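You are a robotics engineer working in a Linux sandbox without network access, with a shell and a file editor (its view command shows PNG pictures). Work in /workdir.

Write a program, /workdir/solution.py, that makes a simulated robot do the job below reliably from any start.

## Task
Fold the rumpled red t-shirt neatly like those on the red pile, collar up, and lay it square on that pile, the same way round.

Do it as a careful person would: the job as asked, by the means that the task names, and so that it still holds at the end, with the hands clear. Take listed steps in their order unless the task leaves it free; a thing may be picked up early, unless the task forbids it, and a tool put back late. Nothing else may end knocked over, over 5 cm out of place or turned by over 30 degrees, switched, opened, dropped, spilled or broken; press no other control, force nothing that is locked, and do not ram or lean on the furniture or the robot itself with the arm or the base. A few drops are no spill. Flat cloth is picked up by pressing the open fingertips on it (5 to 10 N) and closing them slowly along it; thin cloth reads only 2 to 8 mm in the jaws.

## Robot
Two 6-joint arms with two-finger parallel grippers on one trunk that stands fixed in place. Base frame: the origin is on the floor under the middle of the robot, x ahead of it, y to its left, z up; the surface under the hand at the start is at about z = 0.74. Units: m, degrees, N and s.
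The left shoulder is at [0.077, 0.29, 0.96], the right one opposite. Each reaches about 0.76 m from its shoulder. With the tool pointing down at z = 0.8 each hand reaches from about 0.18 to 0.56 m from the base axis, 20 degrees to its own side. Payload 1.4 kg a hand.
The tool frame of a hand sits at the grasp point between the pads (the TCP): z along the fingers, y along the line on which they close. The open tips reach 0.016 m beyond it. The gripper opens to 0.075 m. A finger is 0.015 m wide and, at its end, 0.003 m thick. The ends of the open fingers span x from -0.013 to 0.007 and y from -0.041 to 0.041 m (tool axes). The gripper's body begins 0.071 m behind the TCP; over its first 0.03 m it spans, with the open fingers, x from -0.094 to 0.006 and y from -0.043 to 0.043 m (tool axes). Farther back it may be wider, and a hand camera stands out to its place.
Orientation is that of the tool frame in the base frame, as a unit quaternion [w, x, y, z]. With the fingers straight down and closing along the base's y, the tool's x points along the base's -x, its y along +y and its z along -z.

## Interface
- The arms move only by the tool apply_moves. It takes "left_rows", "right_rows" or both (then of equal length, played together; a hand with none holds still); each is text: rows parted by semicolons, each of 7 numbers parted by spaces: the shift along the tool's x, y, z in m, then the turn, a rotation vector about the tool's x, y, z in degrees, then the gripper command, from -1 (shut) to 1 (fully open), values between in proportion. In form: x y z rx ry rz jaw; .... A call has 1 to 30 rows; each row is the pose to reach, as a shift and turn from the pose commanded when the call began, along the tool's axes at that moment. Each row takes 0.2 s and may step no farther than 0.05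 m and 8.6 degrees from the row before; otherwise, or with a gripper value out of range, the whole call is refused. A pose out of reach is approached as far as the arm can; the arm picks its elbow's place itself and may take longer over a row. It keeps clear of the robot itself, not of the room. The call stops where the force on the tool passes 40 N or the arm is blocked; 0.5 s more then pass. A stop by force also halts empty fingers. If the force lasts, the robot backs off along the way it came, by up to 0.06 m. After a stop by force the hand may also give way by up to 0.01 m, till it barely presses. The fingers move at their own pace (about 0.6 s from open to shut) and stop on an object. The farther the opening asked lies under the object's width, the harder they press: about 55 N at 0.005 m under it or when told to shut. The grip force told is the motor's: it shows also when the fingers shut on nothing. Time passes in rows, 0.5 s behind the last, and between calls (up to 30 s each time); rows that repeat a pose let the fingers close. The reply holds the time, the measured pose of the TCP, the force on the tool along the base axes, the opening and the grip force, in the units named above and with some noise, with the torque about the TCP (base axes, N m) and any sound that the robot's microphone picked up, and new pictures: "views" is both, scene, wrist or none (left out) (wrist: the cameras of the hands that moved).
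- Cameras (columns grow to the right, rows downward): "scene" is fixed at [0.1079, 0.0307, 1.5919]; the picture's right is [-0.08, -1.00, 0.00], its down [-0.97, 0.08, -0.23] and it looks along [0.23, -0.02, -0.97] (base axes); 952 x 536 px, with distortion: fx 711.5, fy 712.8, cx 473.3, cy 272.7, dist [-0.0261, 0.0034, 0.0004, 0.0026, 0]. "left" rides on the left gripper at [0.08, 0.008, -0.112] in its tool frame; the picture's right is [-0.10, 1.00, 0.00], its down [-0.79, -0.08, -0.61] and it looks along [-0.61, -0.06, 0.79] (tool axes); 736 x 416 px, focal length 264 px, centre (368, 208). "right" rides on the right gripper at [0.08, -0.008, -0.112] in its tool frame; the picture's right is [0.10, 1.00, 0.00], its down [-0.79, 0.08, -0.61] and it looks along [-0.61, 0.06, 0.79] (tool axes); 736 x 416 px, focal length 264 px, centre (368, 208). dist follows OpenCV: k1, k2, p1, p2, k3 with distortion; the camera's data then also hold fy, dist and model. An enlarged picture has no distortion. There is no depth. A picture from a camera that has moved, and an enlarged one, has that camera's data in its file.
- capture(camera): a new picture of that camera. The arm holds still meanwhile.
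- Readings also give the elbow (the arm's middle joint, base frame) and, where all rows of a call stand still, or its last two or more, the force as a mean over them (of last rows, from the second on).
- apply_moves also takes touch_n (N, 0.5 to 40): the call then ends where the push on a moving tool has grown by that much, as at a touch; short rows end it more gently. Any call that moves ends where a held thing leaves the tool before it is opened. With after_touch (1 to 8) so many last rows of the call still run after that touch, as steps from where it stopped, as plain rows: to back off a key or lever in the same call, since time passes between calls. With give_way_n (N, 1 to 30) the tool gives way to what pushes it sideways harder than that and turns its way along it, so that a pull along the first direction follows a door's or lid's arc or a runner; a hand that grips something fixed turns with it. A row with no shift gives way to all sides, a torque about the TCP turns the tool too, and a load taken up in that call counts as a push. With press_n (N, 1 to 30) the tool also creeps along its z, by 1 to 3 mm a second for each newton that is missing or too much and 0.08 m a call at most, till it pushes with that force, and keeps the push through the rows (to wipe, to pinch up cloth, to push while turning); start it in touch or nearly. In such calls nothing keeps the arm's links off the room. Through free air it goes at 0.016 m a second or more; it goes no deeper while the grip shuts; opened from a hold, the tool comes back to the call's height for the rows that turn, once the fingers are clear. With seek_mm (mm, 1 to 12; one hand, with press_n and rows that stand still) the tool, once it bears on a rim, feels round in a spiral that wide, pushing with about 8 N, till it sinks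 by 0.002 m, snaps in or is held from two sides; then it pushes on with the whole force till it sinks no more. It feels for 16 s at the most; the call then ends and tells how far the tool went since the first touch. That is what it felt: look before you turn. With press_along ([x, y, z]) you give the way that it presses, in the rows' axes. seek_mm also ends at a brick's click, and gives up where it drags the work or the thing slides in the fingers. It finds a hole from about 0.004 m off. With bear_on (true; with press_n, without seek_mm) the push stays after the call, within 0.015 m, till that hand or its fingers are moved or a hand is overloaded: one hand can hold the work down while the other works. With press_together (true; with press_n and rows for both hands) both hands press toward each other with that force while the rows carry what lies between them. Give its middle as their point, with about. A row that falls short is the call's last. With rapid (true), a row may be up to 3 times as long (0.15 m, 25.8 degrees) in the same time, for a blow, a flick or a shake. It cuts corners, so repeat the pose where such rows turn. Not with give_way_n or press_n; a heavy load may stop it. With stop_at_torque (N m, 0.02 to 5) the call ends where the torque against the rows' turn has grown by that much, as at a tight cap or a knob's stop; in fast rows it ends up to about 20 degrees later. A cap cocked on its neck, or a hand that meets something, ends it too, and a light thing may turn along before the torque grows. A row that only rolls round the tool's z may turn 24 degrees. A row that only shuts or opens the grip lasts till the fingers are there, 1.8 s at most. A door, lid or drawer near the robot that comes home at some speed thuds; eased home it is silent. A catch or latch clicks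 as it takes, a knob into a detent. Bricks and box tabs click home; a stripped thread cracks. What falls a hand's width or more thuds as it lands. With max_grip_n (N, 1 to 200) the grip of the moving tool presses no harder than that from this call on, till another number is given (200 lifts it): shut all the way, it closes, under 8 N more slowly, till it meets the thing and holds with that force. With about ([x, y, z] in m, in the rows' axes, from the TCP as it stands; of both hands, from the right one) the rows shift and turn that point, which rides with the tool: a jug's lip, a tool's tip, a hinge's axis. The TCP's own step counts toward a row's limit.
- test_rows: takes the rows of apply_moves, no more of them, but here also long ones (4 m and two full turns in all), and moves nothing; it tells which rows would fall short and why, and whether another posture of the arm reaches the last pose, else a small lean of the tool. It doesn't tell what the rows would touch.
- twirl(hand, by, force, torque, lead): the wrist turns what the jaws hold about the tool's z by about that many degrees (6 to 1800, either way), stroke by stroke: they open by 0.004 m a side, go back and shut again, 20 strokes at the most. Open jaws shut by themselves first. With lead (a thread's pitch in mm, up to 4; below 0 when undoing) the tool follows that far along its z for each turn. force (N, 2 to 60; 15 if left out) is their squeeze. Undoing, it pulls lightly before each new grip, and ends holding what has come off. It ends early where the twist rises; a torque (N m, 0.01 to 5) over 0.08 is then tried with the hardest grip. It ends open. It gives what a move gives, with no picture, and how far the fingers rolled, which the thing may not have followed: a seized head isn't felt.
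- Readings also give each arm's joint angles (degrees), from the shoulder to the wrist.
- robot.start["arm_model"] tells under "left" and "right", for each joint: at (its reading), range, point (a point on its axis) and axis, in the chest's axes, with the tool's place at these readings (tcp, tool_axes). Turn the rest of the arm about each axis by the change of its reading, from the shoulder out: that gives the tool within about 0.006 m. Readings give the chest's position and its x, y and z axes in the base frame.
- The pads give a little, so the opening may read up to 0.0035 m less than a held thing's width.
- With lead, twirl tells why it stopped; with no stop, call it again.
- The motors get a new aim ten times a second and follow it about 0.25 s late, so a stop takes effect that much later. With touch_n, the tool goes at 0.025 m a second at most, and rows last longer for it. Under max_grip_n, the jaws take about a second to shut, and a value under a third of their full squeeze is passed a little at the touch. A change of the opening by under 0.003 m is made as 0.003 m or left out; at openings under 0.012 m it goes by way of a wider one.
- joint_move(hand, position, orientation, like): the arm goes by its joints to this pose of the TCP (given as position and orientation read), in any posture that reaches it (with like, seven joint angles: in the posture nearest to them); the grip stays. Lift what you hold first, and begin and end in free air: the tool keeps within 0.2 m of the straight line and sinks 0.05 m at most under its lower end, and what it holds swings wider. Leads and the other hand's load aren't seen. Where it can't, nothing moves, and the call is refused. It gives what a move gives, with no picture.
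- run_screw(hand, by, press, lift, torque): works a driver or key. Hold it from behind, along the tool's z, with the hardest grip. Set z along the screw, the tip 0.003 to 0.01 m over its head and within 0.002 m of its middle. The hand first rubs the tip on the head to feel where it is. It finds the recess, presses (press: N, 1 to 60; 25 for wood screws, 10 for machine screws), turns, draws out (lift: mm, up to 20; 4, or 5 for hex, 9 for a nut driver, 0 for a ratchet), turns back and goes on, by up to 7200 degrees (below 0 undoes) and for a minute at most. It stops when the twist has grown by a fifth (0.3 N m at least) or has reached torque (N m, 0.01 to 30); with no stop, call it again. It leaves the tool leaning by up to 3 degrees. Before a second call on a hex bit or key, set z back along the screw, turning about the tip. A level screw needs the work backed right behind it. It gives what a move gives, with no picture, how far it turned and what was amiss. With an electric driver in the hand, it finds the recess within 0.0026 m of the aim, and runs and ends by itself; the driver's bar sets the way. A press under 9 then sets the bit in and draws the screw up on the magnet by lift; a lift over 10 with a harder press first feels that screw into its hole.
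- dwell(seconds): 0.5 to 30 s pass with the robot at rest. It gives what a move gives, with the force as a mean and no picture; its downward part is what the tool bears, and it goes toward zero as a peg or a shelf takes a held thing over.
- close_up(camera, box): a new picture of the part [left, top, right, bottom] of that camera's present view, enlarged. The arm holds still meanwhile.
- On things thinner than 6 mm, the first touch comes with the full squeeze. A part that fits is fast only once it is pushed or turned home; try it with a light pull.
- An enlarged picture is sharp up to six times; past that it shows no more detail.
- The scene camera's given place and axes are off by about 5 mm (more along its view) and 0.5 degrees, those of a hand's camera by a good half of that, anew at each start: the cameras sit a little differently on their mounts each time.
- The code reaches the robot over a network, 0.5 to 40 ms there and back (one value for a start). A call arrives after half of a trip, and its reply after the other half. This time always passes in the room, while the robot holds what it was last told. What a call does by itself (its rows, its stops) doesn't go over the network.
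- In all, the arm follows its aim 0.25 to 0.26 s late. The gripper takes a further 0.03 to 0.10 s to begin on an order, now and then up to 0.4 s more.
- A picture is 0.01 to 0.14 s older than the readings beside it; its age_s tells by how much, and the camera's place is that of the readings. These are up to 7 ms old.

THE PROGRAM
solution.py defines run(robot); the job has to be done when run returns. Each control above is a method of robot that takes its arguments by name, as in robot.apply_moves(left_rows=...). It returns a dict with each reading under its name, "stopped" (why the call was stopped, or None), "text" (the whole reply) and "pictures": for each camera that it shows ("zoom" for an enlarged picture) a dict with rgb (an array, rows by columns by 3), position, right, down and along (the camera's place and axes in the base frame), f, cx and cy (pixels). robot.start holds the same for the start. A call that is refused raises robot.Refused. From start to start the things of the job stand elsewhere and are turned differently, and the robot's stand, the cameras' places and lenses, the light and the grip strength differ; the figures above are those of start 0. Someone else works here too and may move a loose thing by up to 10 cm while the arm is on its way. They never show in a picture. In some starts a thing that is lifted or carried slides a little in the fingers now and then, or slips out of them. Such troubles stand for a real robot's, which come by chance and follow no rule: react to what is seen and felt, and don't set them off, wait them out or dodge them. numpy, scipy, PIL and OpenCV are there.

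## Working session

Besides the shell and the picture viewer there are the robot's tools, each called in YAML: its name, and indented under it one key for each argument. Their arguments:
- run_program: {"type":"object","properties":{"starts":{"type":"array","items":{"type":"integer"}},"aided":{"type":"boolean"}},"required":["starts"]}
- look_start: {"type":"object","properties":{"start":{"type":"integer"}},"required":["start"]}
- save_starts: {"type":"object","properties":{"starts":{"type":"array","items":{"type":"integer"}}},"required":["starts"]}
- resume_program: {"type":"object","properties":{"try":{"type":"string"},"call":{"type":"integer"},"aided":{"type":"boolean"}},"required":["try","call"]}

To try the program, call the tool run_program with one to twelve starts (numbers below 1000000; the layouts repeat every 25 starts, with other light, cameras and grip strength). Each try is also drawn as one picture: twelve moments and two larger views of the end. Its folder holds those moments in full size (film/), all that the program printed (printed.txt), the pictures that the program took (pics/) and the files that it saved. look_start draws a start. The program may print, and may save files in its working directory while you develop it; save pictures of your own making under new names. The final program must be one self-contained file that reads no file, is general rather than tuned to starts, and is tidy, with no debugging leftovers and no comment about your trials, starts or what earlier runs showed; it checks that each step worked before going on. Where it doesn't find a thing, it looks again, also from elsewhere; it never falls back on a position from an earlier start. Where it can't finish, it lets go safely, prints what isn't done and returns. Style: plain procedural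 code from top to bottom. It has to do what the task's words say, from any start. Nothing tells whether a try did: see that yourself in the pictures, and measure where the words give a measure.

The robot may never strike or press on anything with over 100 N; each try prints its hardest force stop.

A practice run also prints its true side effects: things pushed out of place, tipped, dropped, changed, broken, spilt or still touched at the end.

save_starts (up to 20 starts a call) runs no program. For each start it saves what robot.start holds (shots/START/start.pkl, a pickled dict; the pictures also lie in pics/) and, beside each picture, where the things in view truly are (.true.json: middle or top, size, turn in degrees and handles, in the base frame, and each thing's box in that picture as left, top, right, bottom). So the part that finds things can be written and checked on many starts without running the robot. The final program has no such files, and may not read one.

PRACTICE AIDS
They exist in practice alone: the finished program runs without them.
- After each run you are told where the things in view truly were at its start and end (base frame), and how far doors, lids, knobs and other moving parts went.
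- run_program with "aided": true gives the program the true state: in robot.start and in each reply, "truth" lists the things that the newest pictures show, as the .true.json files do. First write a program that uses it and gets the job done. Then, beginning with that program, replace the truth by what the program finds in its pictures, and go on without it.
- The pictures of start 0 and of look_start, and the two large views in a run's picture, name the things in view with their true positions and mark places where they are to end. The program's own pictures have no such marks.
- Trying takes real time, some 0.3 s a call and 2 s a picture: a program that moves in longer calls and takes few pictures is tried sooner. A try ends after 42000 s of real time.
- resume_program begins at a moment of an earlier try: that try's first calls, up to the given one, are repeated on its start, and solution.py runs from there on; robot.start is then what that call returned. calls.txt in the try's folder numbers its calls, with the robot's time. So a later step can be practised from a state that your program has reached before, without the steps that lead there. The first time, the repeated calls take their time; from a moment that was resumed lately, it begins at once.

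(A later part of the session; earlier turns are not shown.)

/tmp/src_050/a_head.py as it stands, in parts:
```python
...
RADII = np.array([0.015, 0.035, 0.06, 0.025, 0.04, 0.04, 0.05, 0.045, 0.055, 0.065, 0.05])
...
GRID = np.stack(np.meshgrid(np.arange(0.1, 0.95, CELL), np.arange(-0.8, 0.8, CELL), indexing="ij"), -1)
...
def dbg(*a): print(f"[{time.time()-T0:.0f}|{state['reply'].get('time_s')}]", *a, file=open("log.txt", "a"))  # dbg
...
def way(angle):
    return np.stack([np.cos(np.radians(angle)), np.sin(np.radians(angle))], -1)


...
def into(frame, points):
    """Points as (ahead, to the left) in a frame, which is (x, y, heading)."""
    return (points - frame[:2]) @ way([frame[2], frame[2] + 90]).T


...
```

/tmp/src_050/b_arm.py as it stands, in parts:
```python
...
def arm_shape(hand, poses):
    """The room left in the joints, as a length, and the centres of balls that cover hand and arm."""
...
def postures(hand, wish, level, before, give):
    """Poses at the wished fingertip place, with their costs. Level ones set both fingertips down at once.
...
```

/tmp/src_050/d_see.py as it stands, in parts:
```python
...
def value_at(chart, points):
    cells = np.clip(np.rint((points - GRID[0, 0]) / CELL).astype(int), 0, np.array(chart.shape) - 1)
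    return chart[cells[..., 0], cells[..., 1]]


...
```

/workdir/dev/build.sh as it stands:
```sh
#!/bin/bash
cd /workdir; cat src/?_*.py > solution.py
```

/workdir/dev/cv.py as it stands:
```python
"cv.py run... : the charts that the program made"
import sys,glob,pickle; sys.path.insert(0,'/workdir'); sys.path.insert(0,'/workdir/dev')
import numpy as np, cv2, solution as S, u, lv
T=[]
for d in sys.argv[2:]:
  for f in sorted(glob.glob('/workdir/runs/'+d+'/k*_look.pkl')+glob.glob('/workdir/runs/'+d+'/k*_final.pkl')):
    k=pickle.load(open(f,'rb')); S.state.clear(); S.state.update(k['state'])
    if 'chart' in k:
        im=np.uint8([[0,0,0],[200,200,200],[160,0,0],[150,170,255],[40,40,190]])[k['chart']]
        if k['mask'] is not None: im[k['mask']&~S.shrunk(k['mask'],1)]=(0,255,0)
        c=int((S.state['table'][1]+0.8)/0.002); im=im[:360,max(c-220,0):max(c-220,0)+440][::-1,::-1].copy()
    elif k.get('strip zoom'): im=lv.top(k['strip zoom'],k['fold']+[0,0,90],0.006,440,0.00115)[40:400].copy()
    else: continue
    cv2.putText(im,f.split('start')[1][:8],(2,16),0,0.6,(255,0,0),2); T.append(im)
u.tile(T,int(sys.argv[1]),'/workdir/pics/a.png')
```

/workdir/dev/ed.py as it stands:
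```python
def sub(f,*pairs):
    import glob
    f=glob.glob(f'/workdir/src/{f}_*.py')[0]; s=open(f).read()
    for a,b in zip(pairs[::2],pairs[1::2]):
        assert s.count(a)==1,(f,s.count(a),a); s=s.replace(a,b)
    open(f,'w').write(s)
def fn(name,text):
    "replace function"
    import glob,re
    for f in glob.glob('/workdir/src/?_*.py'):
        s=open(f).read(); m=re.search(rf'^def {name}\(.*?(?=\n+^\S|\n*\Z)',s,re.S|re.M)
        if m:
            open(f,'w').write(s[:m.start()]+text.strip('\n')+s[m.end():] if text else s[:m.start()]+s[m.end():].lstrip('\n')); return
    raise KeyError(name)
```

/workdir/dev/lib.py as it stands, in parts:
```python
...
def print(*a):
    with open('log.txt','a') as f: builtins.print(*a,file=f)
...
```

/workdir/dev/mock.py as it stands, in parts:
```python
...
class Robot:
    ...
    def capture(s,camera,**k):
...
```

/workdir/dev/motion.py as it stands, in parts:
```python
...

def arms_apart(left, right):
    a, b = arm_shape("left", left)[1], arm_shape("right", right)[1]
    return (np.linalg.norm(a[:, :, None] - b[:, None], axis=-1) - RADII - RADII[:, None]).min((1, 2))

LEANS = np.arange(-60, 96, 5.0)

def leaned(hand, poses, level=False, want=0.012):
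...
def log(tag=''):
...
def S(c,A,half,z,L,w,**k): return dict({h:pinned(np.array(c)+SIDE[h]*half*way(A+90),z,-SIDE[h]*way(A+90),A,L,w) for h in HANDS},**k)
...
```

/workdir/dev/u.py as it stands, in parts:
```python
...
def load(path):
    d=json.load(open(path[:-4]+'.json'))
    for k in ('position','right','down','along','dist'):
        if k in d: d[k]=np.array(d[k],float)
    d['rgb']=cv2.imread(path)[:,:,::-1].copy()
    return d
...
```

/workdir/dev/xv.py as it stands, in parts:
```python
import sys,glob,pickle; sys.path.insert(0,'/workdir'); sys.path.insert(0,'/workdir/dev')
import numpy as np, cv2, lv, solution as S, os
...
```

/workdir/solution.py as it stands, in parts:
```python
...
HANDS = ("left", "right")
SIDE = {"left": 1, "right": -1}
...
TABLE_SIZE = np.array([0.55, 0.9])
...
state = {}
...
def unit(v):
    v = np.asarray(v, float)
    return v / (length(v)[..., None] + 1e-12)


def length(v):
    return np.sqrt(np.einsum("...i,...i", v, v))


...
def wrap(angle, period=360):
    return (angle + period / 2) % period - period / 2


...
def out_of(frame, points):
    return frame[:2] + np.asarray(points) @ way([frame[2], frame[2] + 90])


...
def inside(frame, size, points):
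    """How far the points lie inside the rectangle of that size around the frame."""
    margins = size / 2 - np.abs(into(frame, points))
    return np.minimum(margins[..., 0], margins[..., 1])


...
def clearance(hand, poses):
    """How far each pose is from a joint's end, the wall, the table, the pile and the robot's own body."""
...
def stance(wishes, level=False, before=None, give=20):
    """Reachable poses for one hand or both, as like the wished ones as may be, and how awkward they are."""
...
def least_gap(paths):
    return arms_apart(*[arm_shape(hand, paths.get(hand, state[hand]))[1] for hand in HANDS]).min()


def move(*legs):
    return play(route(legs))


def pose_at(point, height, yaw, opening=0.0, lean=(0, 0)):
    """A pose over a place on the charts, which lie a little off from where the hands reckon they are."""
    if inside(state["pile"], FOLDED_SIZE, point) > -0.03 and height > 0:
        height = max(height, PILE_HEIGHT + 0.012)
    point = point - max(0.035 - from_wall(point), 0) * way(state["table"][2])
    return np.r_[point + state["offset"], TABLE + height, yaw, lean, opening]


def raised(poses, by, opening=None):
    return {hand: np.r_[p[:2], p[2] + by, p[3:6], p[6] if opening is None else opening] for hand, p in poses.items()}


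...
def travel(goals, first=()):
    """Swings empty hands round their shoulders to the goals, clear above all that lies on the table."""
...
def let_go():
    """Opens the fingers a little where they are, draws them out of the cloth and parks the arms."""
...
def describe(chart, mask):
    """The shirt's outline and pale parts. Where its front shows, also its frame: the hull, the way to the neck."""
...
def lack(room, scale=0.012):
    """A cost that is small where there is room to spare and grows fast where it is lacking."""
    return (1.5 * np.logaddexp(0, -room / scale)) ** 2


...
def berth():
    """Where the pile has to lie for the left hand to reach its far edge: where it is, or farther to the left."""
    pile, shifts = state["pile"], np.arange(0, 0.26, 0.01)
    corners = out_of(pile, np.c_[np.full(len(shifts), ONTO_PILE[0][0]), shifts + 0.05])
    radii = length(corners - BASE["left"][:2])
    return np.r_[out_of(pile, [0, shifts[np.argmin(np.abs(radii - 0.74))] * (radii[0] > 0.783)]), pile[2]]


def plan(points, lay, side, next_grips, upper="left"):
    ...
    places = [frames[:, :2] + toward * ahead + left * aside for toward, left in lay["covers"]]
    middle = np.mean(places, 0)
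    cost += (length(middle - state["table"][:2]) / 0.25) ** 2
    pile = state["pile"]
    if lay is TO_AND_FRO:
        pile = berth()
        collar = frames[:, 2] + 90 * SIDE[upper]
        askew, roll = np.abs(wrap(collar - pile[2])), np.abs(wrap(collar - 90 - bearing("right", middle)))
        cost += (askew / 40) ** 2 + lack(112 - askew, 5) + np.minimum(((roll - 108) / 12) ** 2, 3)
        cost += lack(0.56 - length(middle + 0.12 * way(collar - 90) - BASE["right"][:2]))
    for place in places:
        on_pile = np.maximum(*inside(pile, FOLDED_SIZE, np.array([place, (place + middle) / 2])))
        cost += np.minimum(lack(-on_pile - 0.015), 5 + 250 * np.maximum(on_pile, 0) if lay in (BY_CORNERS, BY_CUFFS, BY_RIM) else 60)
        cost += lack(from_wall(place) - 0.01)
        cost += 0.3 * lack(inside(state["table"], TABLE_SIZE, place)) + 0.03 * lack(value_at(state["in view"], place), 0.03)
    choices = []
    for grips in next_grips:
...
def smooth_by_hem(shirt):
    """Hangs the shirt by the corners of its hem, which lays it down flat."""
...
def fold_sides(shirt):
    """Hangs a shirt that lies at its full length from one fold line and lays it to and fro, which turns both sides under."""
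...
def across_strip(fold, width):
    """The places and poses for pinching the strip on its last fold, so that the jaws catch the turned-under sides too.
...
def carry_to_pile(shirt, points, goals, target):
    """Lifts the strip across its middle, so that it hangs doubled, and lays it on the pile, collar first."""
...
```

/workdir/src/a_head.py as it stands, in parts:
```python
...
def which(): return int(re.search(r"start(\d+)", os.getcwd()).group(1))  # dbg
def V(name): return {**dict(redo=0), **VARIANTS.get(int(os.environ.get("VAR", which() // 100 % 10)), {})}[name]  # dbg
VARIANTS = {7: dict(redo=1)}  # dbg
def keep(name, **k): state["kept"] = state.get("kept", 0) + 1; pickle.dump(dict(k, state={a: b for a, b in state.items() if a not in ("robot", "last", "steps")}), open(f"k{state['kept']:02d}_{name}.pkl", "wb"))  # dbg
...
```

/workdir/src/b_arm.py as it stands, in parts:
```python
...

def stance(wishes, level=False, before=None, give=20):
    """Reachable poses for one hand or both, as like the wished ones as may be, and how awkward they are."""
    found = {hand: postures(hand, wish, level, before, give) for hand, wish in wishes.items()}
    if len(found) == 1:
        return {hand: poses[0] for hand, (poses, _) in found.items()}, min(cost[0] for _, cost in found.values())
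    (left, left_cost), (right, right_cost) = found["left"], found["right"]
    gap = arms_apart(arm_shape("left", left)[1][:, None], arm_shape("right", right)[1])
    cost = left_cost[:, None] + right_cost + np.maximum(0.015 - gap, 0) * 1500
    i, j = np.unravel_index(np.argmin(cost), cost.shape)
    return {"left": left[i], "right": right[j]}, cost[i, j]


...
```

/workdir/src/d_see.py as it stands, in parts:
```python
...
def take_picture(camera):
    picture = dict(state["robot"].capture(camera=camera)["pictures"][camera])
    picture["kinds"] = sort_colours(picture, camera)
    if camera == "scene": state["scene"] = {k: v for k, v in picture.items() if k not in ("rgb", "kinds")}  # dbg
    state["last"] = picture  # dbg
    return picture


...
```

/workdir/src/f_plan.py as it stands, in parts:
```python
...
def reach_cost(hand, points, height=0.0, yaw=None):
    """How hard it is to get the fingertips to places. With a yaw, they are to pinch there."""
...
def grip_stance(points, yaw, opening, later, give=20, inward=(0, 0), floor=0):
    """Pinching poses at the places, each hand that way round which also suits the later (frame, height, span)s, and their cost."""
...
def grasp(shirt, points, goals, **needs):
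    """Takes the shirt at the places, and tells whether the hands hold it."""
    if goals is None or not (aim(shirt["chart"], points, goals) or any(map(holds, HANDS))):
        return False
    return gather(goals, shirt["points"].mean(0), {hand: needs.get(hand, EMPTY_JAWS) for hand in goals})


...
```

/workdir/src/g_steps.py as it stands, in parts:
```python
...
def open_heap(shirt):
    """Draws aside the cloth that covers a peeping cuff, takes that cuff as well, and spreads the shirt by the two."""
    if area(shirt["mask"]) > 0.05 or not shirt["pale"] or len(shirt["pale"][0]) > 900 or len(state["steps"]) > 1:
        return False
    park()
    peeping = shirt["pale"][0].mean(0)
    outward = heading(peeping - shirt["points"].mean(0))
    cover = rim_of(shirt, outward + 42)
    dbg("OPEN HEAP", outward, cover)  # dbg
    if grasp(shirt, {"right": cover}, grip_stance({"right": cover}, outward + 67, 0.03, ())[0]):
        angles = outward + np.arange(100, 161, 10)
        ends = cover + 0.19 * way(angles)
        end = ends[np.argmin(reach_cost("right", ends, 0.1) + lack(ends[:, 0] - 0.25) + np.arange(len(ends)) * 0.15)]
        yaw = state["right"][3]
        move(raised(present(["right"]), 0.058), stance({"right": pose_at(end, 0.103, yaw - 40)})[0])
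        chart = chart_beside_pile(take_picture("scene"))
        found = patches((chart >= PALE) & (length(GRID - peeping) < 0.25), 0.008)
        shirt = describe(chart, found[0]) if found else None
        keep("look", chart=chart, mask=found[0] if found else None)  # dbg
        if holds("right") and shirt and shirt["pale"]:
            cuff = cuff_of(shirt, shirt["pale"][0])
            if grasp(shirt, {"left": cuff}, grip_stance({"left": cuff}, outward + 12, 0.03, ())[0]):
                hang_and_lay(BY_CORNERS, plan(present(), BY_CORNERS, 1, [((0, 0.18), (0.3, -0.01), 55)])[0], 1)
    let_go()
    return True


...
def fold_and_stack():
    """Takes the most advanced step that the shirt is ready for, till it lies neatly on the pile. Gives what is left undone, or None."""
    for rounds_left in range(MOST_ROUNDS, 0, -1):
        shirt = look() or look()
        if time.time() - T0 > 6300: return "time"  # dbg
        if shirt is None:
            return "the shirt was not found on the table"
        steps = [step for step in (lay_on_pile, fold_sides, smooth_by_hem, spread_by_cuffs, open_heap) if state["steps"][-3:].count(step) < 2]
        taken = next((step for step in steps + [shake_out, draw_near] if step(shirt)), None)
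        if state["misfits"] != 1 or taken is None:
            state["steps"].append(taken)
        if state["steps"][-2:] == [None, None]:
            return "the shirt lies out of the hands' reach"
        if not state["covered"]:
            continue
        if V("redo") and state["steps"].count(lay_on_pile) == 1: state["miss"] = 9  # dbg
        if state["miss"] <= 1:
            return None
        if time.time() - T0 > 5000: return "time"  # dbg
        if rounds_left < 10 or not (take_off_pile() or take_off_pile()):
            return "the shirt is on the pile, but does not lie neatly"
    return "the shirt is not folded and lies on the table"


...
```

```bash
cd /workdir; python3 - <<'E'
import sys; sys.path.insert(0,'/workdir/dev')
from ed import *
sub('f',"lack(112 - askew, 5)","lack(80 - askew, 8)")
E
dev/build.sh
cat > dev/dry.py <<'E'
"dry.py run/k..: kinematics only: the step for that look, and after a side fold the carry"
import sys,pickle,glob,numpy as np; sys.path.insert(0,'/workdir'); import solution as S
from solution import *
V='-v' in sys.argv
S.dbg=lambda *a: print('  ',*a) if a[0] in ('plan','insets','HEM','CUFFS') or V and a[0]=='stance' else 0
S.keep=lambda *a,**k:0
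def play(paths,rapid=False):
    c={h[0]:round(float(clearance(h,p).min()),3) for h,p in paths.items()}; g=least_gap(paths)
    if V or min(c.values())<0.003 or g<0.005: print('    ',c,'gap',round(g,3),*[f"{h[0]} {p[-1][:3]} {p[-1][3:6].round()}" for h,p in paths.items()])
    for h,p in paths.items(): state[h]=p[-1]
    return True
S.play=play; S.measured=lambda h: state[h]; S.holds=lambda h: state[h][6]==0; S.tauten=lambda most: most-0.015
def aim(chart,points,goals):
    hovers={h:pose_at(points[h],.06,g[3],g[6]) for h,g in goals.items()}
    a=points['left']-points['right']
    for h in HANDS: hovers[h][:2]+=SIDE[h]*max(.11-length(a)/2,0)*unit(a)
    return S.travel(stance(hovers)[0])
def gather(goals,m,n): S.move(raised(goals,.05)); S.move(goals); S.move(raised(goals,.025,0)); return True
S.aim=aim; S.gather=gather; S.take_picture=lambda c:0; S.chart_of=lambda *a:0; S.front_marks=lambda *a:None
hl=S.hang_and_lay
def hang(lay,end,side):
    hl(lay,end,side); state['lay']=lay,end,side
S.hang_and_lay=hang
for pat in [a for a in sys.argv[1:] if a!='-v']:
  for f in sorted(glob.glob('/workdir/runs/'+pat+'_look.pkl')):
    k=pickle.load(open(f,'rb')); state.clear(); state.update(k['state']); state.update(steps=[smooth_by_hem],last=0); print(f[14:])
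    state['bias']={h:np.zeros(3) for h in HANDS}
    shirt=describe(k['chart'],k['mask'])
    if fold_sides(shirt):
        lay,end,side=state['lay']; c=out_of(end,[side*.0725,0]); h=min((end[2]+90,end[2]-90),key=lambda a:abs(wrap(a-state['pile'][2])))
        fold=np.r_[c,h]; print('   fold',fold,'overhang',-inside(state['table'],TABLE_SIZE,out_of(fold,[-.208,-.083])).round(3))
        points,goals=across_strip(fold,.166)
        if goals: print('   ',{h:g[3:6].round() for h,g in goals.items()}); carry_to_pile(dict(shirt,neck=c,frame=fold),points,goals,np.r_[berth()[:2]+state['offset'],state['pile'][2]]); let_go()
    else: smooth_by_hem(shirt)
E
python3 dev/dry.py '050_start3009/k[01][18]' '050_start3014/k[01][18]' '050_start3022/k[01][18]' '050_start3020/k11' 2>&1 | dev/f 170
```

```text
050_start3009/k01_look.pkl
050_start3009/k08_look.pkl
 HEM {'left': ([.276 .441]) 'right': ([.27  .159])} .053943424274388474
 plan [.273 .3 -1.071] -> [.24 .3 -7.5] side 1 cost 6.3
050_start3009/k11_look.pkl
 plan [.396 .174 -112.089] -> [.465 .14 -75] side -1 cost 22.2
 plan [.396 .174 67.911] -> [.375 .1 60] side 1 cost 31.3
 {'l': .025 'r': .008} gap -.012 l [.57 .104 .8] [-21 20 -20] r [.221 .256 .8] [130 -20 40]
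 {'l': .047 'r': .028} gap -.005 l [.57 .104 .79] [-24 23 -10] r [.217 .247 .79] [126 -24 32]
 {'l': .015 'r': .024} gap -.011 l [.659 .163 1.075] [31 50 -30] r [.281 .061 1.075] [163 10 20]
 fold [.446 .21 15] overhang .025
 insets [-48 -58 -67 -75]
 {'left': ([-75 10 -39]) 'right': ([92 -1 40])}
050_start3014/k01_look.pkl
050_start3014/k08_look.pkl
 HEM {'left': ([.274 .429]) 'right': ([.283 .153])} .017011552175907406
 plan [.279 .291 1.817] -> [.225 .32 -7.5] side 1 cost 7.1
050_start3014/k11_look.pkl
 plan [.397 .2 -109.881] -> [.465 .14 -75] side -1 cost 21.6
 plan [.397 .2 70.119] -> [.375 .1 60] side 1 cost 37.4
 {'l': .025 'r': .004} gap -.016 l [.572 .146 .8] [-21 20 -10] r [.222 .283 .8] [133 -20 40]
 {'l': .052 'r': .006} gap -.003 l [.572 .146 .79] [-22 23 -9] r [.219 .274 .79] [128 -25 31]
 {'l': .018 'r': .022} gap -.012 l [.657 .171 1.075] [31 50 -30] r [.285 .072 1.075] [162 10 20]
 fold [.446 .21 15] overhang .022
 insets [-45 -51 -58 -63]
 {'left': ([-75 10 -39]) 'right': ([92 -1 40])}
050_start3022/k01_look.pkl
050_start3022/k08_look.pkl
 HEM {'left': ([.25  .409]) 'right': ([.274 .133])} .0016576403796287264
 plan [.262 .271 4.926] -> [.21 .34 -7.5] side 1 cost 21.1
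050_start3022/k11_look.pkl
 plan [.385 .245 -113.374] -> [.435 .16 -75] side -1 cost 16.5
 plan [.385 .245 66.626] -> [.345 .24 37.5] side 1 cost 56.4
 {'l': .041 'r': .007} gap .004 l [.55 .163 .8] [-25 20 .] r [.224 .319 .8] [111 -20 50]
 {'l': .016 'r': .02} gap -.003 l [.621 .168 1.075] [22 50 .] r [.263 .072 1.075] [150 10 20]
 fold [.416 .23 15] overhang -.014
 insets [-34 -48 -63 -74]
 {'left': ([-75 10 -39]) 'right': ([92 -1 35])}
050_start3020/k11_look.pkl
 plan [.449 .044 -81.429] -> [.45 .08 -75] side 1 cost .7
 plan [.449 .044 98.571] -> [.495 .06 75] side -1 cost 3.6
 plan [.469 -.108 99.038] -> [.465 -.1 75] side 1 cost 3.6
 fold [.469 .01 15] overhang -.066
 insets [-56 -66 -76 -85 -95]
 {'left': ([-75 10 -39]) 'right': ([-75 -8 29])}
```

```bash
cd /workdir; python3 - <<'E'
s=open('dev/dry.py').read()
s=s.replace("    for h,p in paths.items(): state[h]=p[-1]","""    if g<0.005:
        L,R=(arm_shape(h,paths.get(h,state[h]))[1] for h in HANDS); D=length(L[:,:,None]-R[:,None])-RADII-RADII[:,None]; i=np.unravel_index(D.argmin(),D.shape)
        print('       row',i[0],'of',len(D),'balls',int(i[1]),int(i[2]),*[f"{h[0]} {p[i[0]][:3]} {p[i[0]][3:6].round()}" for h,p in paths.items()],L[min(i[0],len(L)-1),i[1]],R[min(i[0],len(R)-1),i[2]])
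    for h,p in paths.items(): state[h]=p[-1]""")
s=s.replace("    shirt=describe(k['chart'],k['mask'])","""    chart,mask=k['chart'],k['mask']
    if 'TURN' in os.environ:
        dx,dy,da=eval(os.environ['TURN']); c=np.array([.255,.32]); src=into(np.r_[c+[dx,dy],da],GRID)+c; chart,mask=value_at(chart,src),value_at(mask,src)
    shirt=describe(chart,mask)""").replace("import sys,","import os,sys,")
open('dev/dry.py','w').write(s)
E
python3 dev/dry.py '050_start3009/k11' '050_start3022/k11' 2>&1 | dev/f 170; TURN='-.015,-.02,15' python3 dev/dry.py -v '050_start3009/k11' | dev/f 170;  TURN='-.03,-.04,15' python3 dev/dry.py '050_start3022/k11' | dev/f 170
```

```text
050_start3009/k11_look.pkl
 plan [.396 .174 -112.089] -> [.465 .14 -75] side -1 cost 22.2
 plan [.396 .174 67.911] -> [.375 .1 60] side 1 cost 31.3
 {'l': .025 'r': .008} gap -.012 l [.57 .104 .8] [-21 20 -20] r [.221 .256 .8] [130 -20 40]
 row 16 of 18 balls 9 5 l [.57 .104 .84] [-21 20 -20] r [.221 .256 .84] [130 -20 40] [.277 .234 1.124] [.276 .211 1.034]
 {'l': .047 'r': .028} gap -.005 l [.57 .104 .79] [-24 23 -10] r [.217 .247 .79] [126 -24 32]
 row 1 of 2 balls 9 6 l [.57 .104 .79] [-24 23 -10] r [.217 .247 .79] [126 -24 32] [.28 .216 1.113] [.255 .152 1.027]
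 {'l': .015 'r': .024} gap -.011 l [.659 .163 1.075] [31 50 -30] r [.281 .061 1.075] [163 10 20]
 row 2 of 11 balls 9 5 l [.598 .118 .85] [-10 26 -20] r [.226 .201 .85] [136 -7 26] [.278 .245 1.127] [.236 .201 1.054]
 fold [.446 .21 15] overhang .025
 insets [-48 -58 -67 -75]
 {'left': ([-75 10 -39]) 'right': ([92 -1 40])}
050_start3022/k11_look.pkl
 plan [.385 .245 -113.374] -> [.435 .16 -75] side -1 cost 16.5
 plan [.385 .245 66.626] -> [.345 .24 37.5] side 1 cost 56.4
 {'l': .041 'r': .007} gap .004 l [.55 .163 .8] [-25 20 .] r [.224 .319 .8] [111 -20 50]
 row 17 of 20 balls 8 5 l [.539 .175 .847] [-27 20 1] r [.268 .263 .847] [105 -17 49] [.333 .21 1.133] [.333 .196 1.035]
 {'l': .016 'r': .02} gap -.003 l [.621 .168 1.075] [22 50 .] r [.263 .072 1.075] [150 10 20]
 row 3 of 11 balls 9 5 l [.582 .163 .878] [-10 28 -10] r [.225 .229 .878] [129 -5 39] [.256 .254 1.152] [.229 .186 1.08]
 fold [.416 .23 15] overhang -.014
 insets [-34 -48 -63 -74]
 {'left': ([-75 10 -39]) 'right': ([92 -1 35])}
050_start3009/k11_look.pkl
 plan [.413 .195 -96.881] -> [.465 .14 -75] side -1 cost 22.1
 stance {'left': ([-8 25 -4]) 'right': ([-38 -12 9])} [(5 3) (7 4) (64 58) (63 57)]
 {'l': .012 'r': .021} gap -.009 l [.601 .173 .8] [-7 20 -10] r [.221 .223 .8] [-37 . 20]
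 row 15 of 17 balls 9 5 l [.601 .173 .84] [-7 20 -10] r [.221 .223 .84] [-37 . 20] [.305 .253 1.09] [.28 .189 1.023]
 {'l': .027 'r': .014} gap -.004 l [.601 .173 .79] [-8 25 -4] r [.22 .219 .79] [-38 -12 9]
 row 2 of 3 balls 9 6 l [.601 .173 .79] [-8 25 -4] r [.22 .219 .79] [-38 -12 9] [.296 .243 1.102] [.289 .16 1.03]
 {'l': .032 'r': .016} gap .008 l [.601 .173 .74] [-8 25 -4] r [.22 .219 .74] [-38 -12 9]
 {'l': .042 'r': .016} gap .008 l [.601 .173 .765] [-8 25 -4] r [.22 .219 .765] [-38 -12 9]
 {'l': .016 'r': .017} gap .01 l [.66 .163 1.075] [31 50 -30] r [.28 .061 1.075] [-17 10 20]
 {'l': .015 'r': .018} gap .028 l [.643 .189 .758] [15 30 .] r [.281 .092 .758] [-17 . .]
 {'l': .024 'r': .025} gap .042 l [.2 .56 .96] [15 . .] r [.14 -.58 .96] [-17 . .]
 fold [.446 .21 15] overhang .025
 stance {'left': ([-75 8 -29]) 'right': ([92 -1 40])} [(19 6) (36 21) (12 6) (29 21)]
 stance {'left': ([-75 8 -29]) 'right': ([92 -1 40])} [(20 6) (38 23) (12 6) (29 23)]
 stance {'left': ([-75 9 -34]) 'right': ([92 -1 40])} [(24 6) (46 25) (13 6) (33 25)]
 stance {'left': ([-75 10 -39]) 'right': ([92 -1 40])} [(30 9) (50 27) (15 9) (34 27)]
 insets [-48 -58 -67 -75]
 {'left': ([-75 10 -39]) 'right': ([92 -1 40])}
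 {'l': .024 'r': .025} gap .044 l [.415 .317 .8] [-75 . .] r [.472 .105 .8] [95 20 20]
 {'l': .08 'r': .009} gap .023 l [.434 .248 .79] [-75 10 -39] r [.453 .174 .79] [92 -1 40]
 {'l': .03 'r': .012} gap .023 l [.434 .248 .74] [-75 10 -39] r [.453 .174 .74] [92 -1 40]
 {'l': .055 'r': .012} gap .023 l [.434 .248 .765] [-75 10 -39] r [.453 .174 .765] [92 -1 40]
 {'l': .019 'r': .013} gap .024 l [.687 .112 1.015] [-52 50 -30] r [.747 .057 1.015] [134 60 60]
 {'l': .019 'r': .013} gap .018 l [.57 -.016 .794] [-52 50 -30] r [.63 -.07 .794] [132 10 40]
 {'l': .025 'r': .006} gap .02 l [.2 .56 .96] [-8 . .] r [.14 -.58 .96] [-4 . .]
050_start3022/k11_look.pkl
 plan [.37 .241 -98.312] -> [.435 .16 -75] side -1 cost 16.4
 {'l': .023 'r': .006} gap -.014 l [.547 .204 .8] [-8 10 -10] r [.191 .264 .8] [-37 -10 20]
 row 18 of 20 balls 10 3 l [.547 .204 .84] [-8 10 -10] r [.191 .264 .84] [-37 -10 20] [.187 .282 1.035] [.152 .262 .99]
 fold [.416 .23 15] overhang -.014
 insets [-34 -48 -63 -74]
 {'left': ([-75 10 -39]) 'right': ([92 -1 35])}
```

```bash
cd /workdir; python3 - <<'E'
import glob,re
for f in sorted(glob.glob('runs/0[45]*/log.txt')):
    L=open(f).read().split('\n')
    for i,l in enumerate(L):
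        if '!! arms' in l:
            n=L[i+1]; print(f[5:-8].replace('_start',':'),l.split()[-1],'STOP '+n[n.find("['"):][:130] if "['" in n else 'ok',end=' | ')
        elif 'would meet' in l and '!! arms' not in L[i-1]: print('\n  UNFORESEEN',f[5:-8],l[l.find("['"):][:150])
E
```

```text
043:513 0.002 STOP ['stops so far: 1'] | 043:513 0.003 STOP ['stops so far: 1'] | 043:513 0.001 STOP ['stops so far: 1'] | 044:700 0.001 ok | 045:1000 0.0 ok | 045:1000 -0.001 ok | 045:1000 -0.003 ok | 045:1000 -0.003 ok | 045:1000 -0.001 ok | 045:1000 -0.003 ok | 045:1000 -0.003 ok | 045:913 -0.001 ok | 046:1100 0.001 ok | 046:1100 -0.002 ok | 046:1100 -0.002 ok | 046:1213 0.003 ok | 048:1702 0.003 ok | 048:1702 -0.002 ok | 
  UNFORESEEN 049_start2014 ['left hand out of reach, approached as far as the arm can: row 1 (row 1: the arm would meet the other arm; short by 0.01 m and 2.0 degrees)']
049:2014 0.002 ok | 049:2014 0.003 ok | 
  UNFORESEEN 049_start2014 ['right hand out of reach, approached as far as the arm can: row 17 (row 17: the arm would meet the other arm; short by 0.003 m and 0.0 degrees)', 'st
049:2022 -0.005 ok | 050:3014 -0.002 STOP ['left hand out of reach, approached as far as the arm can: row 4 (row 4: the arm would meet the other arm; short by 0.007 m and 3 | 
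  UNFORESEEN 050_start3014 ]
050:3014 -0.002 ok | 
  UNFORESEEN 050_start3014 ]

  UNFORESEEN 050_start3014 ]

  UNFORESEEN 050_start3014 ]
050:3019 -0.033 STOP ['left hand out of reach, approached as far as the arm can: row 10 (row 10: the arm would meet the other arm; short by 0.036 m and | 050:3019 -0.02 STOP ['left hand out of reach, approached as far as the arm can: row 1 (row 1: the arm would meet the other arm; short by 0.034 m and 1 | 050:3019 -0.022 STOP ['left hand out of reach, approached as far as the arm can: row 1 (row 1: the arm would meet the other arm; short by 0.03 m and 0. | 050:3019 -0.016 STOP ['left hand out of reach, approached as far as the arm can: row 1 (row 1: the arm would meet the other arm; short by 0.029 m and 0 | 050:3019 -0.009 STOP ['left hand out of reach, approached as far as the arm can: row 1 (row 1: the arm would meet the other arm; short by 0.044 m and 1 | 050:3019 0.001 ok | 051:3014 -0.002 ok | 055:3014 0.001 ok | 056:3014 0.0 STOP ['right hand out of reach, approached as far as the arm can: row 5 (row 5: the arm would meet the other arm; short by 0.009 m and  | 
```

```bash
cd /workdir; python3 - <<'E'
import sys; sys.path.insert(0,'/workdir/dev')
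from ed import *
fn('arms_apart','''
def arms_apart(left, right):
    """The gaps between two arms, given as their balls. Elbows get more room, as they lag when the hands rise."""
    radii = RADII + 0.02 * (np.arange(len(RADII)) > 7)
    return (length(left[..., :, None, :] - right[..., None, :, :]) - radii - radii[:, None]).min((-2, -1))
''')
s=open('dev/dry.py').read()
s=s.replace("g=least_gap(paths)","L,R=(arm_shape(h,paths.get(h,state[h]))[1] for h in HANDS); g=(length(L[:,:,None]-R[:,None])-RADII-RADII[:,None]).min()")
open('dev/dry.py','w').write(s)
E
dev/build.sh; python3 dev/dry.py '050_start3009/k11' '050_start3022/k11' '050_start3014/k11' 2>&1 | dev/f 170; TURN='-.015,-.02,15' python3 dev/dry.py -v '050_start3009/k11' | dev/f 170 | head -14;  TURN='-.03,-.04,15' python3 dev/dry.py -v '050_start3022/k11' | dev/f 170 | head -14
```

```text
050_start3009/k11_look.pkl
 plan [.396 .174 -112.089] -> [.465 .14 -75] side -1 cost 22.2
 plan [.396 .174 67.911] -> [.375 .1 60] side 1 cost 31.3
 {'l': .015 'r': .024} gap -.0 l [.659 .163 1.075] [-3 60 .] r [.281 .061 1.075] [163 10 20]
 row 2 of 11 balls 9 5 l [.604 .12 .867] [-23 27 -26] r [.228 .192 .867] [140 -9 31] [.273 .25 1.133] [.246 .173 1.069]
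 fold [.446 .21 15] overhang .025
 insets [-48 -58 -67 -75]
 {'left': ([-75 10 -39]) 'right': ([92 -1 40])}
050_start3022/k11_look.pkl
 plan [.385 .245 -113.374] -> [.435 .16 -75] side -1 cost 16.5
 plan [.385 .245 66.626] -> [.345 .24 37.5] side 1 cost 56.4
 {'l': .041 'r': .007} gap .004 l [.55 .163 .8] [-25 20 .] r [.224 .319 .8] [111 -20 50]
 row 17 of 20 balls 8 5 l [.539 .175 .847] [-27 20 1] r [.268 .263 .847] [105 -17 49] [.333 .21 1.133] [.333 .196 1.035]
 fold [.416 .23 15] overhang -.014
 insets [-34 -48 -63 -74]
 {'left': ([-75 10 -39]) 'right': ([92 -1 35])}
050_start3014/k11_look.pkl
 plan [.397 .2 -109.881] -> [.465 .14 -75] side -1 cost 21.6
 plan [.397 .2 70.119] -> [.375 .1 60] side 1 cost 37.4
 fold [.446 .21 15] overhang .022
 insets [-45 -51 -58 -63]
 {'left': ([-75 10 -39]) 'right': ([92 -1 40])}
050_start3009/k11_look.pkl
 plan [.413 .195 -96.881] -> [.465 .14 -75] side -1 cost 22.1
 stance {'left': ([-8 25 -4]) 'right': ([-38 -20 16])} [(5 3) (8 5) (182 82) (183 83)]
 {'l': .025 'r': .021} gap .005 l [.601 .173 .8] [-10 30 .] r [.221 .226 .8] [-37 . 20]
 row 15 of 17 balls 10 3 l [.601 .173 .84] [-10 30 .] r [.221 .226 .84] [-37 . 20] [.176 .268 1.046] [.157 .225 .981]
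 {'l': .038 'r': .022} gap .022 l [.601 .173 .79] [-8 25 -4] r [.22 .219 .79] [-38 -20 16]
 {'l': .032 'r': .024} gap .03 l [.601 .173 .74] [-8 25 -4] r [.22 .219 .74] [-38 -20 16]
 {'l': .042 'r': .024} gap .03 l [.601 .173 .765] [-8 25 -4] r [.22 .219 .765] [-38 -20 16]
 {'l': .016 'r': .017} gap .03 l [.66 .163 1.075] [31 50 -30] r [.28 .061 1.075] [-17 10 20]
 {'l': .017 'r': .018} gap .037 l [.643 .189 .758] [15 30 .] r [.281 .092 .758] [-17 . .]
 {'l': .024 'r': .025} gap .042 l [.2 .56 .96] [15 . .] r [.14 -.58 .96] [-17 . .]
 fold [.446 .21 15] overhang .025
 stance {'left': ([-75 8 -29]) 'right': ([92 -1 40])} [(19 6) (36 21) (12 6) (29 21)]
 stance {'left': ([-75 8 -29]) 'right': ([92 -1 40])} [(20 6) (38 23) (12 6) (29 23)]
050_start3022/k11_look.pkl
 plan [.37 .241 -98.312] -> [.435 .16 -75] side -1 cost 16.4
 stance {'left': ([-9 10 -2]) 'right': ([-39 -23 19])} [(7 5) (40 37) (69 64) (214 114)]
 {'l': .041 'r': .006} gap .004 l [.547 .204 .8] [-10 30 .] r [.191 .264 .8] [-37 -10 20]
 row 18 of 20 balls 10 3 l [.547 .204 .84] [-10 30 .] r [.191 .264 .84] [-37 -10 20] [.154 .277 1.067] [.152 .262 .99]
 {'l': .028 'r': .012} gap .009 l [.547 .204 .79] [-9 10 -2] r [.19 .256 .79] [-39 -23 19]
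 {'l': .019 'r': .013} gap .028 l [.547 .204 .74] [-9 10 -2] r [.19 .256 .74] [-39 -23 19]
 {'l': .032 'r': .013} gap .028 l [.547 .204 .765] [-9 10 -2] r [.19 .256 .765] [-39 -23 19]
 {'l': .016 'r': .017} gap .012 l [.621 .168 1.075] [22 50 .] r [.262 .072 1.075] [-16 10 20]
 {'l': .015 'r': .017} gap .032 l [.615 .198 .758] [17 20 -10] r [.253 .101 .758] [-16 . .]
 {'l': .007 'r': .021} gap .053 l [.2 .56 .96] [17 . .] r [.14 -.58 .96] [-16 . .]
 fold [.416 .23 15] overhang -.014
 stance {'left': ([-75 9 -34]) 'right': ([92 -1 30])} [(41 22) (50 31) (26 22) (34 31)]
 stance {'left': ([-75 9 -34]) 'right': ([92 -1 35])} [(36 18) (45 26) (22 18) (30 26)]
```

```bash
cd /workdir; ls runs/050_start3020 | grep -v pkl; ls runs/050_start3020/film | head -20; ls runs/050_start3020/pics | tail -3; grep "own_corners" runs/056*/log.txt | head -1 | dev/f 900
```

```text
calls.txt
film
film.png
log.txt
pics
printed.txt
solution.py
00_0s.png
01_8s.png
02_19s.png
03_33s.png
04_49s.png
05_64s.png
06_82s.png
07_101s.png
08_114s.png
09_129s.png
10_148s.png
11_156s.png
110_right.png
115_scene.json
115_scene.png
[6|145.3] {'name': 'red t-shirt' 'centre': [.402 .244 .75] 'corners': [[.229 .405 .747] [.427 .041 .752] [.536 .081 .744] [.377 .482 .753]] 'top_z': .774 'own_corners': [[.321 .455 .742] [.275 .423 .742] [.474 .168 .748] [.455 .176 .747]] 'lies_open': .45 'neck': [.5 .072 .746]}
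```

```bash
cd /workdir; head -48 runs/050_start3019/log.txt | dev/f 250; python3 dev/cv.py 5 050_start3019; python3 -c "
import cv2; im=cv2.imread('/workdir/pics/a.png'); cv2.imwrite('/workdir/pics/a.png',cv2.resize(im,None,fx=.6,fy=.6,interpolation=cv2.INTER_AREA))"
```

```text
[3|3.2] |l [.199 .56 .962] [-. . .] e=[-1 . 2] F=[-1.0 -2.6 -2.5] w=.035 |r [.138 -.582 .967] [-4 -. -.] e=[-2 -2 7] F=[-.5 .7 -.9] w=.035 
[4|3.2] pile [.644 .037 47.005] table [.48 .292 45.005] [-.063 -.296]
[6|3.2] OPEN HEAP -175.14138921856585 [.432 .174]
[6|3.2] stance {'right': ([72 11 33])} [(50 50) (1 1)]
[10|7.5] |r [.432 .175 .799] [76 20 30] e=[1 1 -1] F=[-7.9 -8.0 1.3] w=.029 
[11|7.5] register right offset [.006 .013 .001] [-.7 .5 -.1] fit .75
[12|8.7] |r [.438 .182 .791] [72 11 33] e=[1 . 1] F=[-9.1 -10.4 .9] w=.029 
[57|10.0] |r [.444 .191 .757] [72 13 35] e=[7 9 15] F=[-1.6 -1.9 11.2] w=.029 
[103|11.2] |r [.447 .193 .758] [73 13 36] e=[11 13 15] F=[2.8 .6 7.2] w=.002 
[125|11.9] |r [.436 .182 .764] [72 11 33] e=[. . -1] F=[-.8 -.3 -2.8] w=.002 
[204|14.2] |r [.485 .004 .841] [34 20 .] e=[-2 1 -2] F=[9.1 7.9 .7] w=.002 
[205|14.2] stance {'left': ([17 . .])} [(1 1) (0 0)]
[205|14.2] !! arms -.033
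[312|16.8] |l [.397 .152 .849] [16 . -.] e=[. . .] F=[-4.5 2.9 -.6] w=.029 ['left hand out of reach approached as far as the arm can: row 10 (row 10: the arm would meet the other arm; short by .036 m and 1.0 degrees)']
[312|16.8] !! arms -.02
[351|18.0] |l [.397 .152 .848] [16 . -.] e=[. . .] F=[.2 -.7 1.1] w=.032 ['left hand out of reach approached as far as the arm can: row 1 (row 1: the arm would meet the other arm; short by .034 m and 1.0 degrees)']
[351|18.0] !! arms -.022
[371|18.8] |l [.397 .152 .848] [16 . -.] e=[. . .] F=[-.4 -.5 1.4] w=.032 ['left hand out of reach approached as far as the arm can: row 1 (row 1: the arm would meet the other arm; short by .03 m and .0 degrees)']
[371|18.8] !! arms -.016
[398|19.5] |l [.397 .152 .848] [16 . -.] e=[. . .] F=[.0 -.5 -.2] w=.032 ['left hand out of reach approached as far as the arm can: row 1 (row 1: the arm would meet the other arm; short by .029 m and .0 degrees)']
[398|19.5] !! arms -.009
[425|20.2] |l [.397 .152 .848] [16 . -.] e=[. . .] F=[.2 -.6 .6] w=.032 ['left hand out of reach approached as far as the arm can: row 1 (row 1: the arm would meet the other arm; short by .044 m and 1.0 degrees)']
[425|20.2] !! arms .001
[475|24.4] |l [.195 .563 .959] [16 -. 1] e=[-5 3 -1] F=[-.1 .6 -2.0] w=.035 |r [.139 -.58 .958] [-4 -. -.] e=[-1 -. -2] F=[1.6 -2.2 .5] w=.034 
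[476|24.4] OPEN HEAP -175.6433473323111 [.444 -.024]
[476|24.4] stance {'right': ([71 2 5])} [(2 2) (0 0)]
[479|27.6] |r [.451 -.01 .801] [72 10 .] e=[1 2 1] F=[2.3 2.1 1.4] w=.031 
[479|27.6] register right offset [.009 .001 -.] [1.1 .4 -.6] fit .83
[480|28.6] |r [.454 -.024 .791] [71 3 5] e=[2 . 1] F=[-5.7 -3.9 -.8] w=.031 
[517|30.4] |r [.453 -.024 .745] [71 3 4] e=[1 -. 3] F=[8.1 5.7 4.7] w=.028 
[559|31.9] |r [.453 -.025 .744] [71 2 4] e=[1 -1 4] F=[-7.5 -5.4 7.6] w=.031 
[622|33.1] |r [.453 -.026 .745] [71 2 4] e=[1 -. 4] F=[-8.1 -5.0 6.9] w=.004 
[655|33.8] |r [.453 -.025 .765] [71 2 4] e=[1 -1 -.] F=[8.1 5.9 -2.0] w=.004 
[770|36.2] |r [.498 -.207 .842] [32 . .] e=[-1 -1 -1] F=[-10.2 -2.7 -.8] w=.0037 
[772|36.2] stance {'left': ([16 5 1])} [(1 1) (0 0)]
[913|39.4] |l [.427 -.035 .802] [16 -. -10] e=[4 1 2] F=[-3.3 2.7 2.0] w=.029 
[915|39.4] register left offset [.004 -.002 -.001] [1.9 -.8 .8] fit .72
[945|40.4] |l [.419 -.039 .791] [16 5 .] e=[1 1 1] F=[8.1 -5.9 -.9] w=.029 
[999|41.7] |l [.418 -.037 .745] [17 5 .] e=[. 2 3] F=[2.2 -2.2 5.6] w=.029 
[1057|42.8] |l [.417 -.041 .746] [16 5 -.] e=[1 -1 3] F=[-5.0 4.4 4.7] w=.003 
[1102|43.5] |l [.417 -.038 .763] [16 5 -.] e=[-1 2 -2] F=[-4.4 4.4 -1.3] w=.003 
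[1102|43.5] plan [.459 -.123 26.033] -> [.315 .34 -37.5] side 1 cost 8.2
[1236|48.1] |l [.672 .24 1.142] [-77 65 -10] e=[-7 -33 -20] F=[-5.9 -9.1 .5] w=.0027 |r [.495 .025 1.142] [-35 36 35] e=[20 18 21] F=[.0 5.5 -6.8] w=.0035 
[1387|53.3] |l [.391 .44 .763] [-47 -2 -2] e=[-13 -9 1] F=[-4.1 -4.0 1.9] w=.0025 |r [.243 .244 .786] [-32 2 14] e=[8 17 6] F=[-.7 -2.2 1.4] w=.003 
[1430|58.0] |l [.198 .56 .961] [-8 -. .] e=[-2 . 1] F=[-1.5 -2.5 -3.0] w=.0335 |r [.139 -.582 .961] [-32 . .] e=[-1 -2 1] F=[-.1 -1.6 -.5] w=.034 
[1432|58.0] CUFFS {'left': ([.378 .429]) 'right': ([.592 .234])} 137.12607512598527 [1 1]
[1432|58.0] SHAKE {'left': ([.607 .287]) 'right': ([.365 .131])} right False .08392
[1432|58.0] plan [.486 .209 -57.255] -> [.57 .3 -7.5] side -1 cost 13.1
```

View /workdir/pics/a.png

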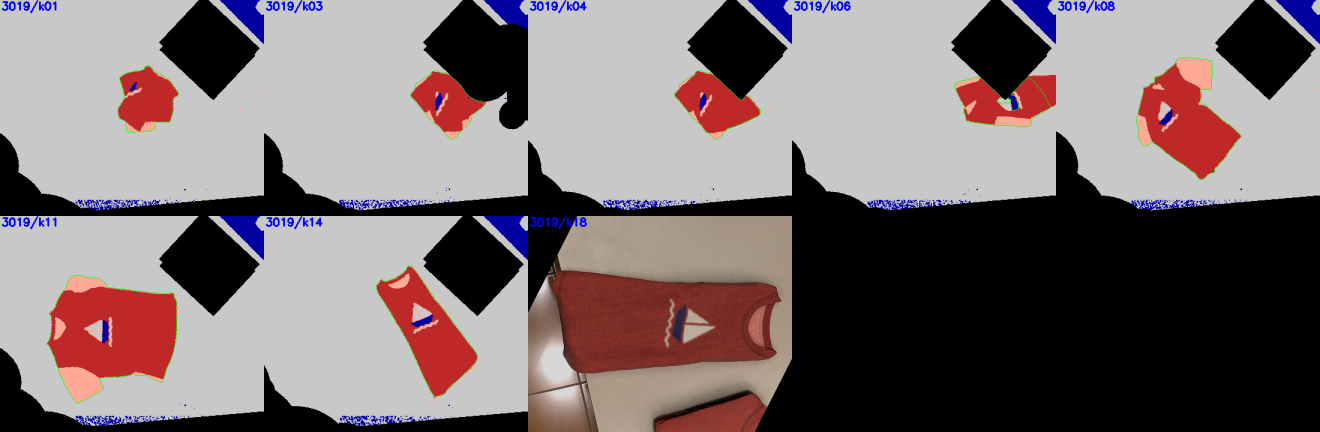

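```bash
cd /workdir; python3 - <<'E'
import sys; sys.path.insert(0,'/workdir/dev')
from ed import *
fn('stance','''
def stance(wishes, level=False, before=None, give=20):
    """Reachable poses for one hand or both, as like the wished ones as may be, and how awkward they are."""
    poses, costs = zip(*[postures(hand, wishes[hand], level, before, give) if hand in wishes else (state[hand][None], np.zeros(1))
                         for hand in HANDS])
    gap = arms_apart(arm_shape("left", poses[0])[1][:, None], arm_shape("right", poses[1])[1])
    cost = costs[0][:, None] + costs[1] + np.maximum(0.015 - gap, 0) * 1500
    best = np.unravel_index(np.argmin(cost), cost.shape)
    return {hand: choices[k] for hand, choices, k in zip(HANDS, poses, best) if hand in wishes}, cost[best]
''')
sub('g','''    dbg("OPEN HEAP", outward, cover)  # dbg
    if grasp(shirt, {"right": cover}, grip_stance({"right": cover}, outward + 67, 0.03, ())[0]):
        angles = outward + np.arange(100, 161, 10)
        ends = cover + 0.19 * way(angles)
        end = ends[np.argmin(reach_cost("right", ends, 0.1) + lack(ends[:, 0] - 0.25) + np.arange(len(ends)) * 0.15)]
''','''    ends = cover + 0.19 * way(outward + np.arange(100, 161, 10))
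    end = ends[np.argmin(reach_cost("right", ends, 0.1) + lack(ends[:, 0] - 0.25) + np.arange(len(ends)) * 0.15)]
    dbg("OPEN HEAP", outward, cover, end, inside(state["table"], TABLE_SIZE, end))  # dbg
    if inside(state["table"], TABLE_SIZE, end) < -0.02:
        return False
    if grasp(shirt, {"right": cover}, grip_stance({"right": cover}, outward + 67, 0.03, ())[0]):
''','''        if state["miss"] <= 1:''','''        if V("once"): return "once"  # dbg
        if state["miss"] <= 1:''')
sub('a','dict(redo=0)','dict(redo=0, once=0)','{7: dict(redo=1)}','{7: dict(redo=1), 1: dict(once=1)}')
sub('d','''    picture = dict(state["robot"].capture(camera=camera)["pictures"][camera])
''','''    reply = state["robot"].capture(camera=camera)
    picture = dict(reply["pictures"][camera])
    state["truth"] = reply.get("truth") or state.get("truth")  # dbg
''')
E
dev/build.sh; for r in '04[5-9]*/k01' '050*/k01'; do python3 dev/pick.py -v "$r" 2>&1 | grep -E "OPEN|Error" | dev/f | awk '{print $NF}' | cut -c1-5 | tr '\n' ' '; done; grep -h "OPEN HEAP" runs/049*/log.txt | wc -l; python3 dev/dry.py '050_start3020/k11' '050_start3009/k11' | dev/f 170
```

```text
.1806 .1303 .1553 .0429 .1954 .1171 .1912 .0671 .0733 .0850 .0318 .1630 .1785 .0817 .0556 .0774 .1199 .1130 .1785 .0816 .0556 .0774 .1198 .1130 .0571 .1554 .0759 .0614 .0525 .0712 .0793 .0794 .0625 .0461 .0595 .0860 8
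050_start3020/k11_look.pkl
 plan [.449 .044 -81.429] -> [.45 .08 -75] side 1 cost .7
 plan [.449 .044 98.571] -> [.495 .06 75] side -1 cost 3.6
 plan [.469 -.108 99.038] -> [.465 -.1 75] side 1 cost 3.6
 fold [.469 .01 15] overhang -.066
 insets [-56 -66 -76 -85 -95]
 {'left': ([-75 10 -39]) 'right': ([-75 -8 29])}
050_start3009/k11_look.pkl
 plan [.396 .174 -112.089] -> [.465 .14 -75] side -1 cost 22.2
 plan [.396 .174 67.911] -> [.375 .1 60] side 1 cost 31.3
 {'l': .015 'r': .024} gap -.0 l [.659 .163 1.075] [-3 60 .] r [.281 .061 1.075] [163 10 20]
 row 2 of 11 balls 9 5 l [.604 .12 .867] [-23 27 -26] r [.228 .192 .867] [140 -9 31] [.273 .25 1.133] [.246 .173 1.069]
 fold [.446 .21 15] overhang .025
 insets [-48 -58 -67 -75]
 {'left': ([-75 10 -39]) 'right': ([92 -1 40])}
```

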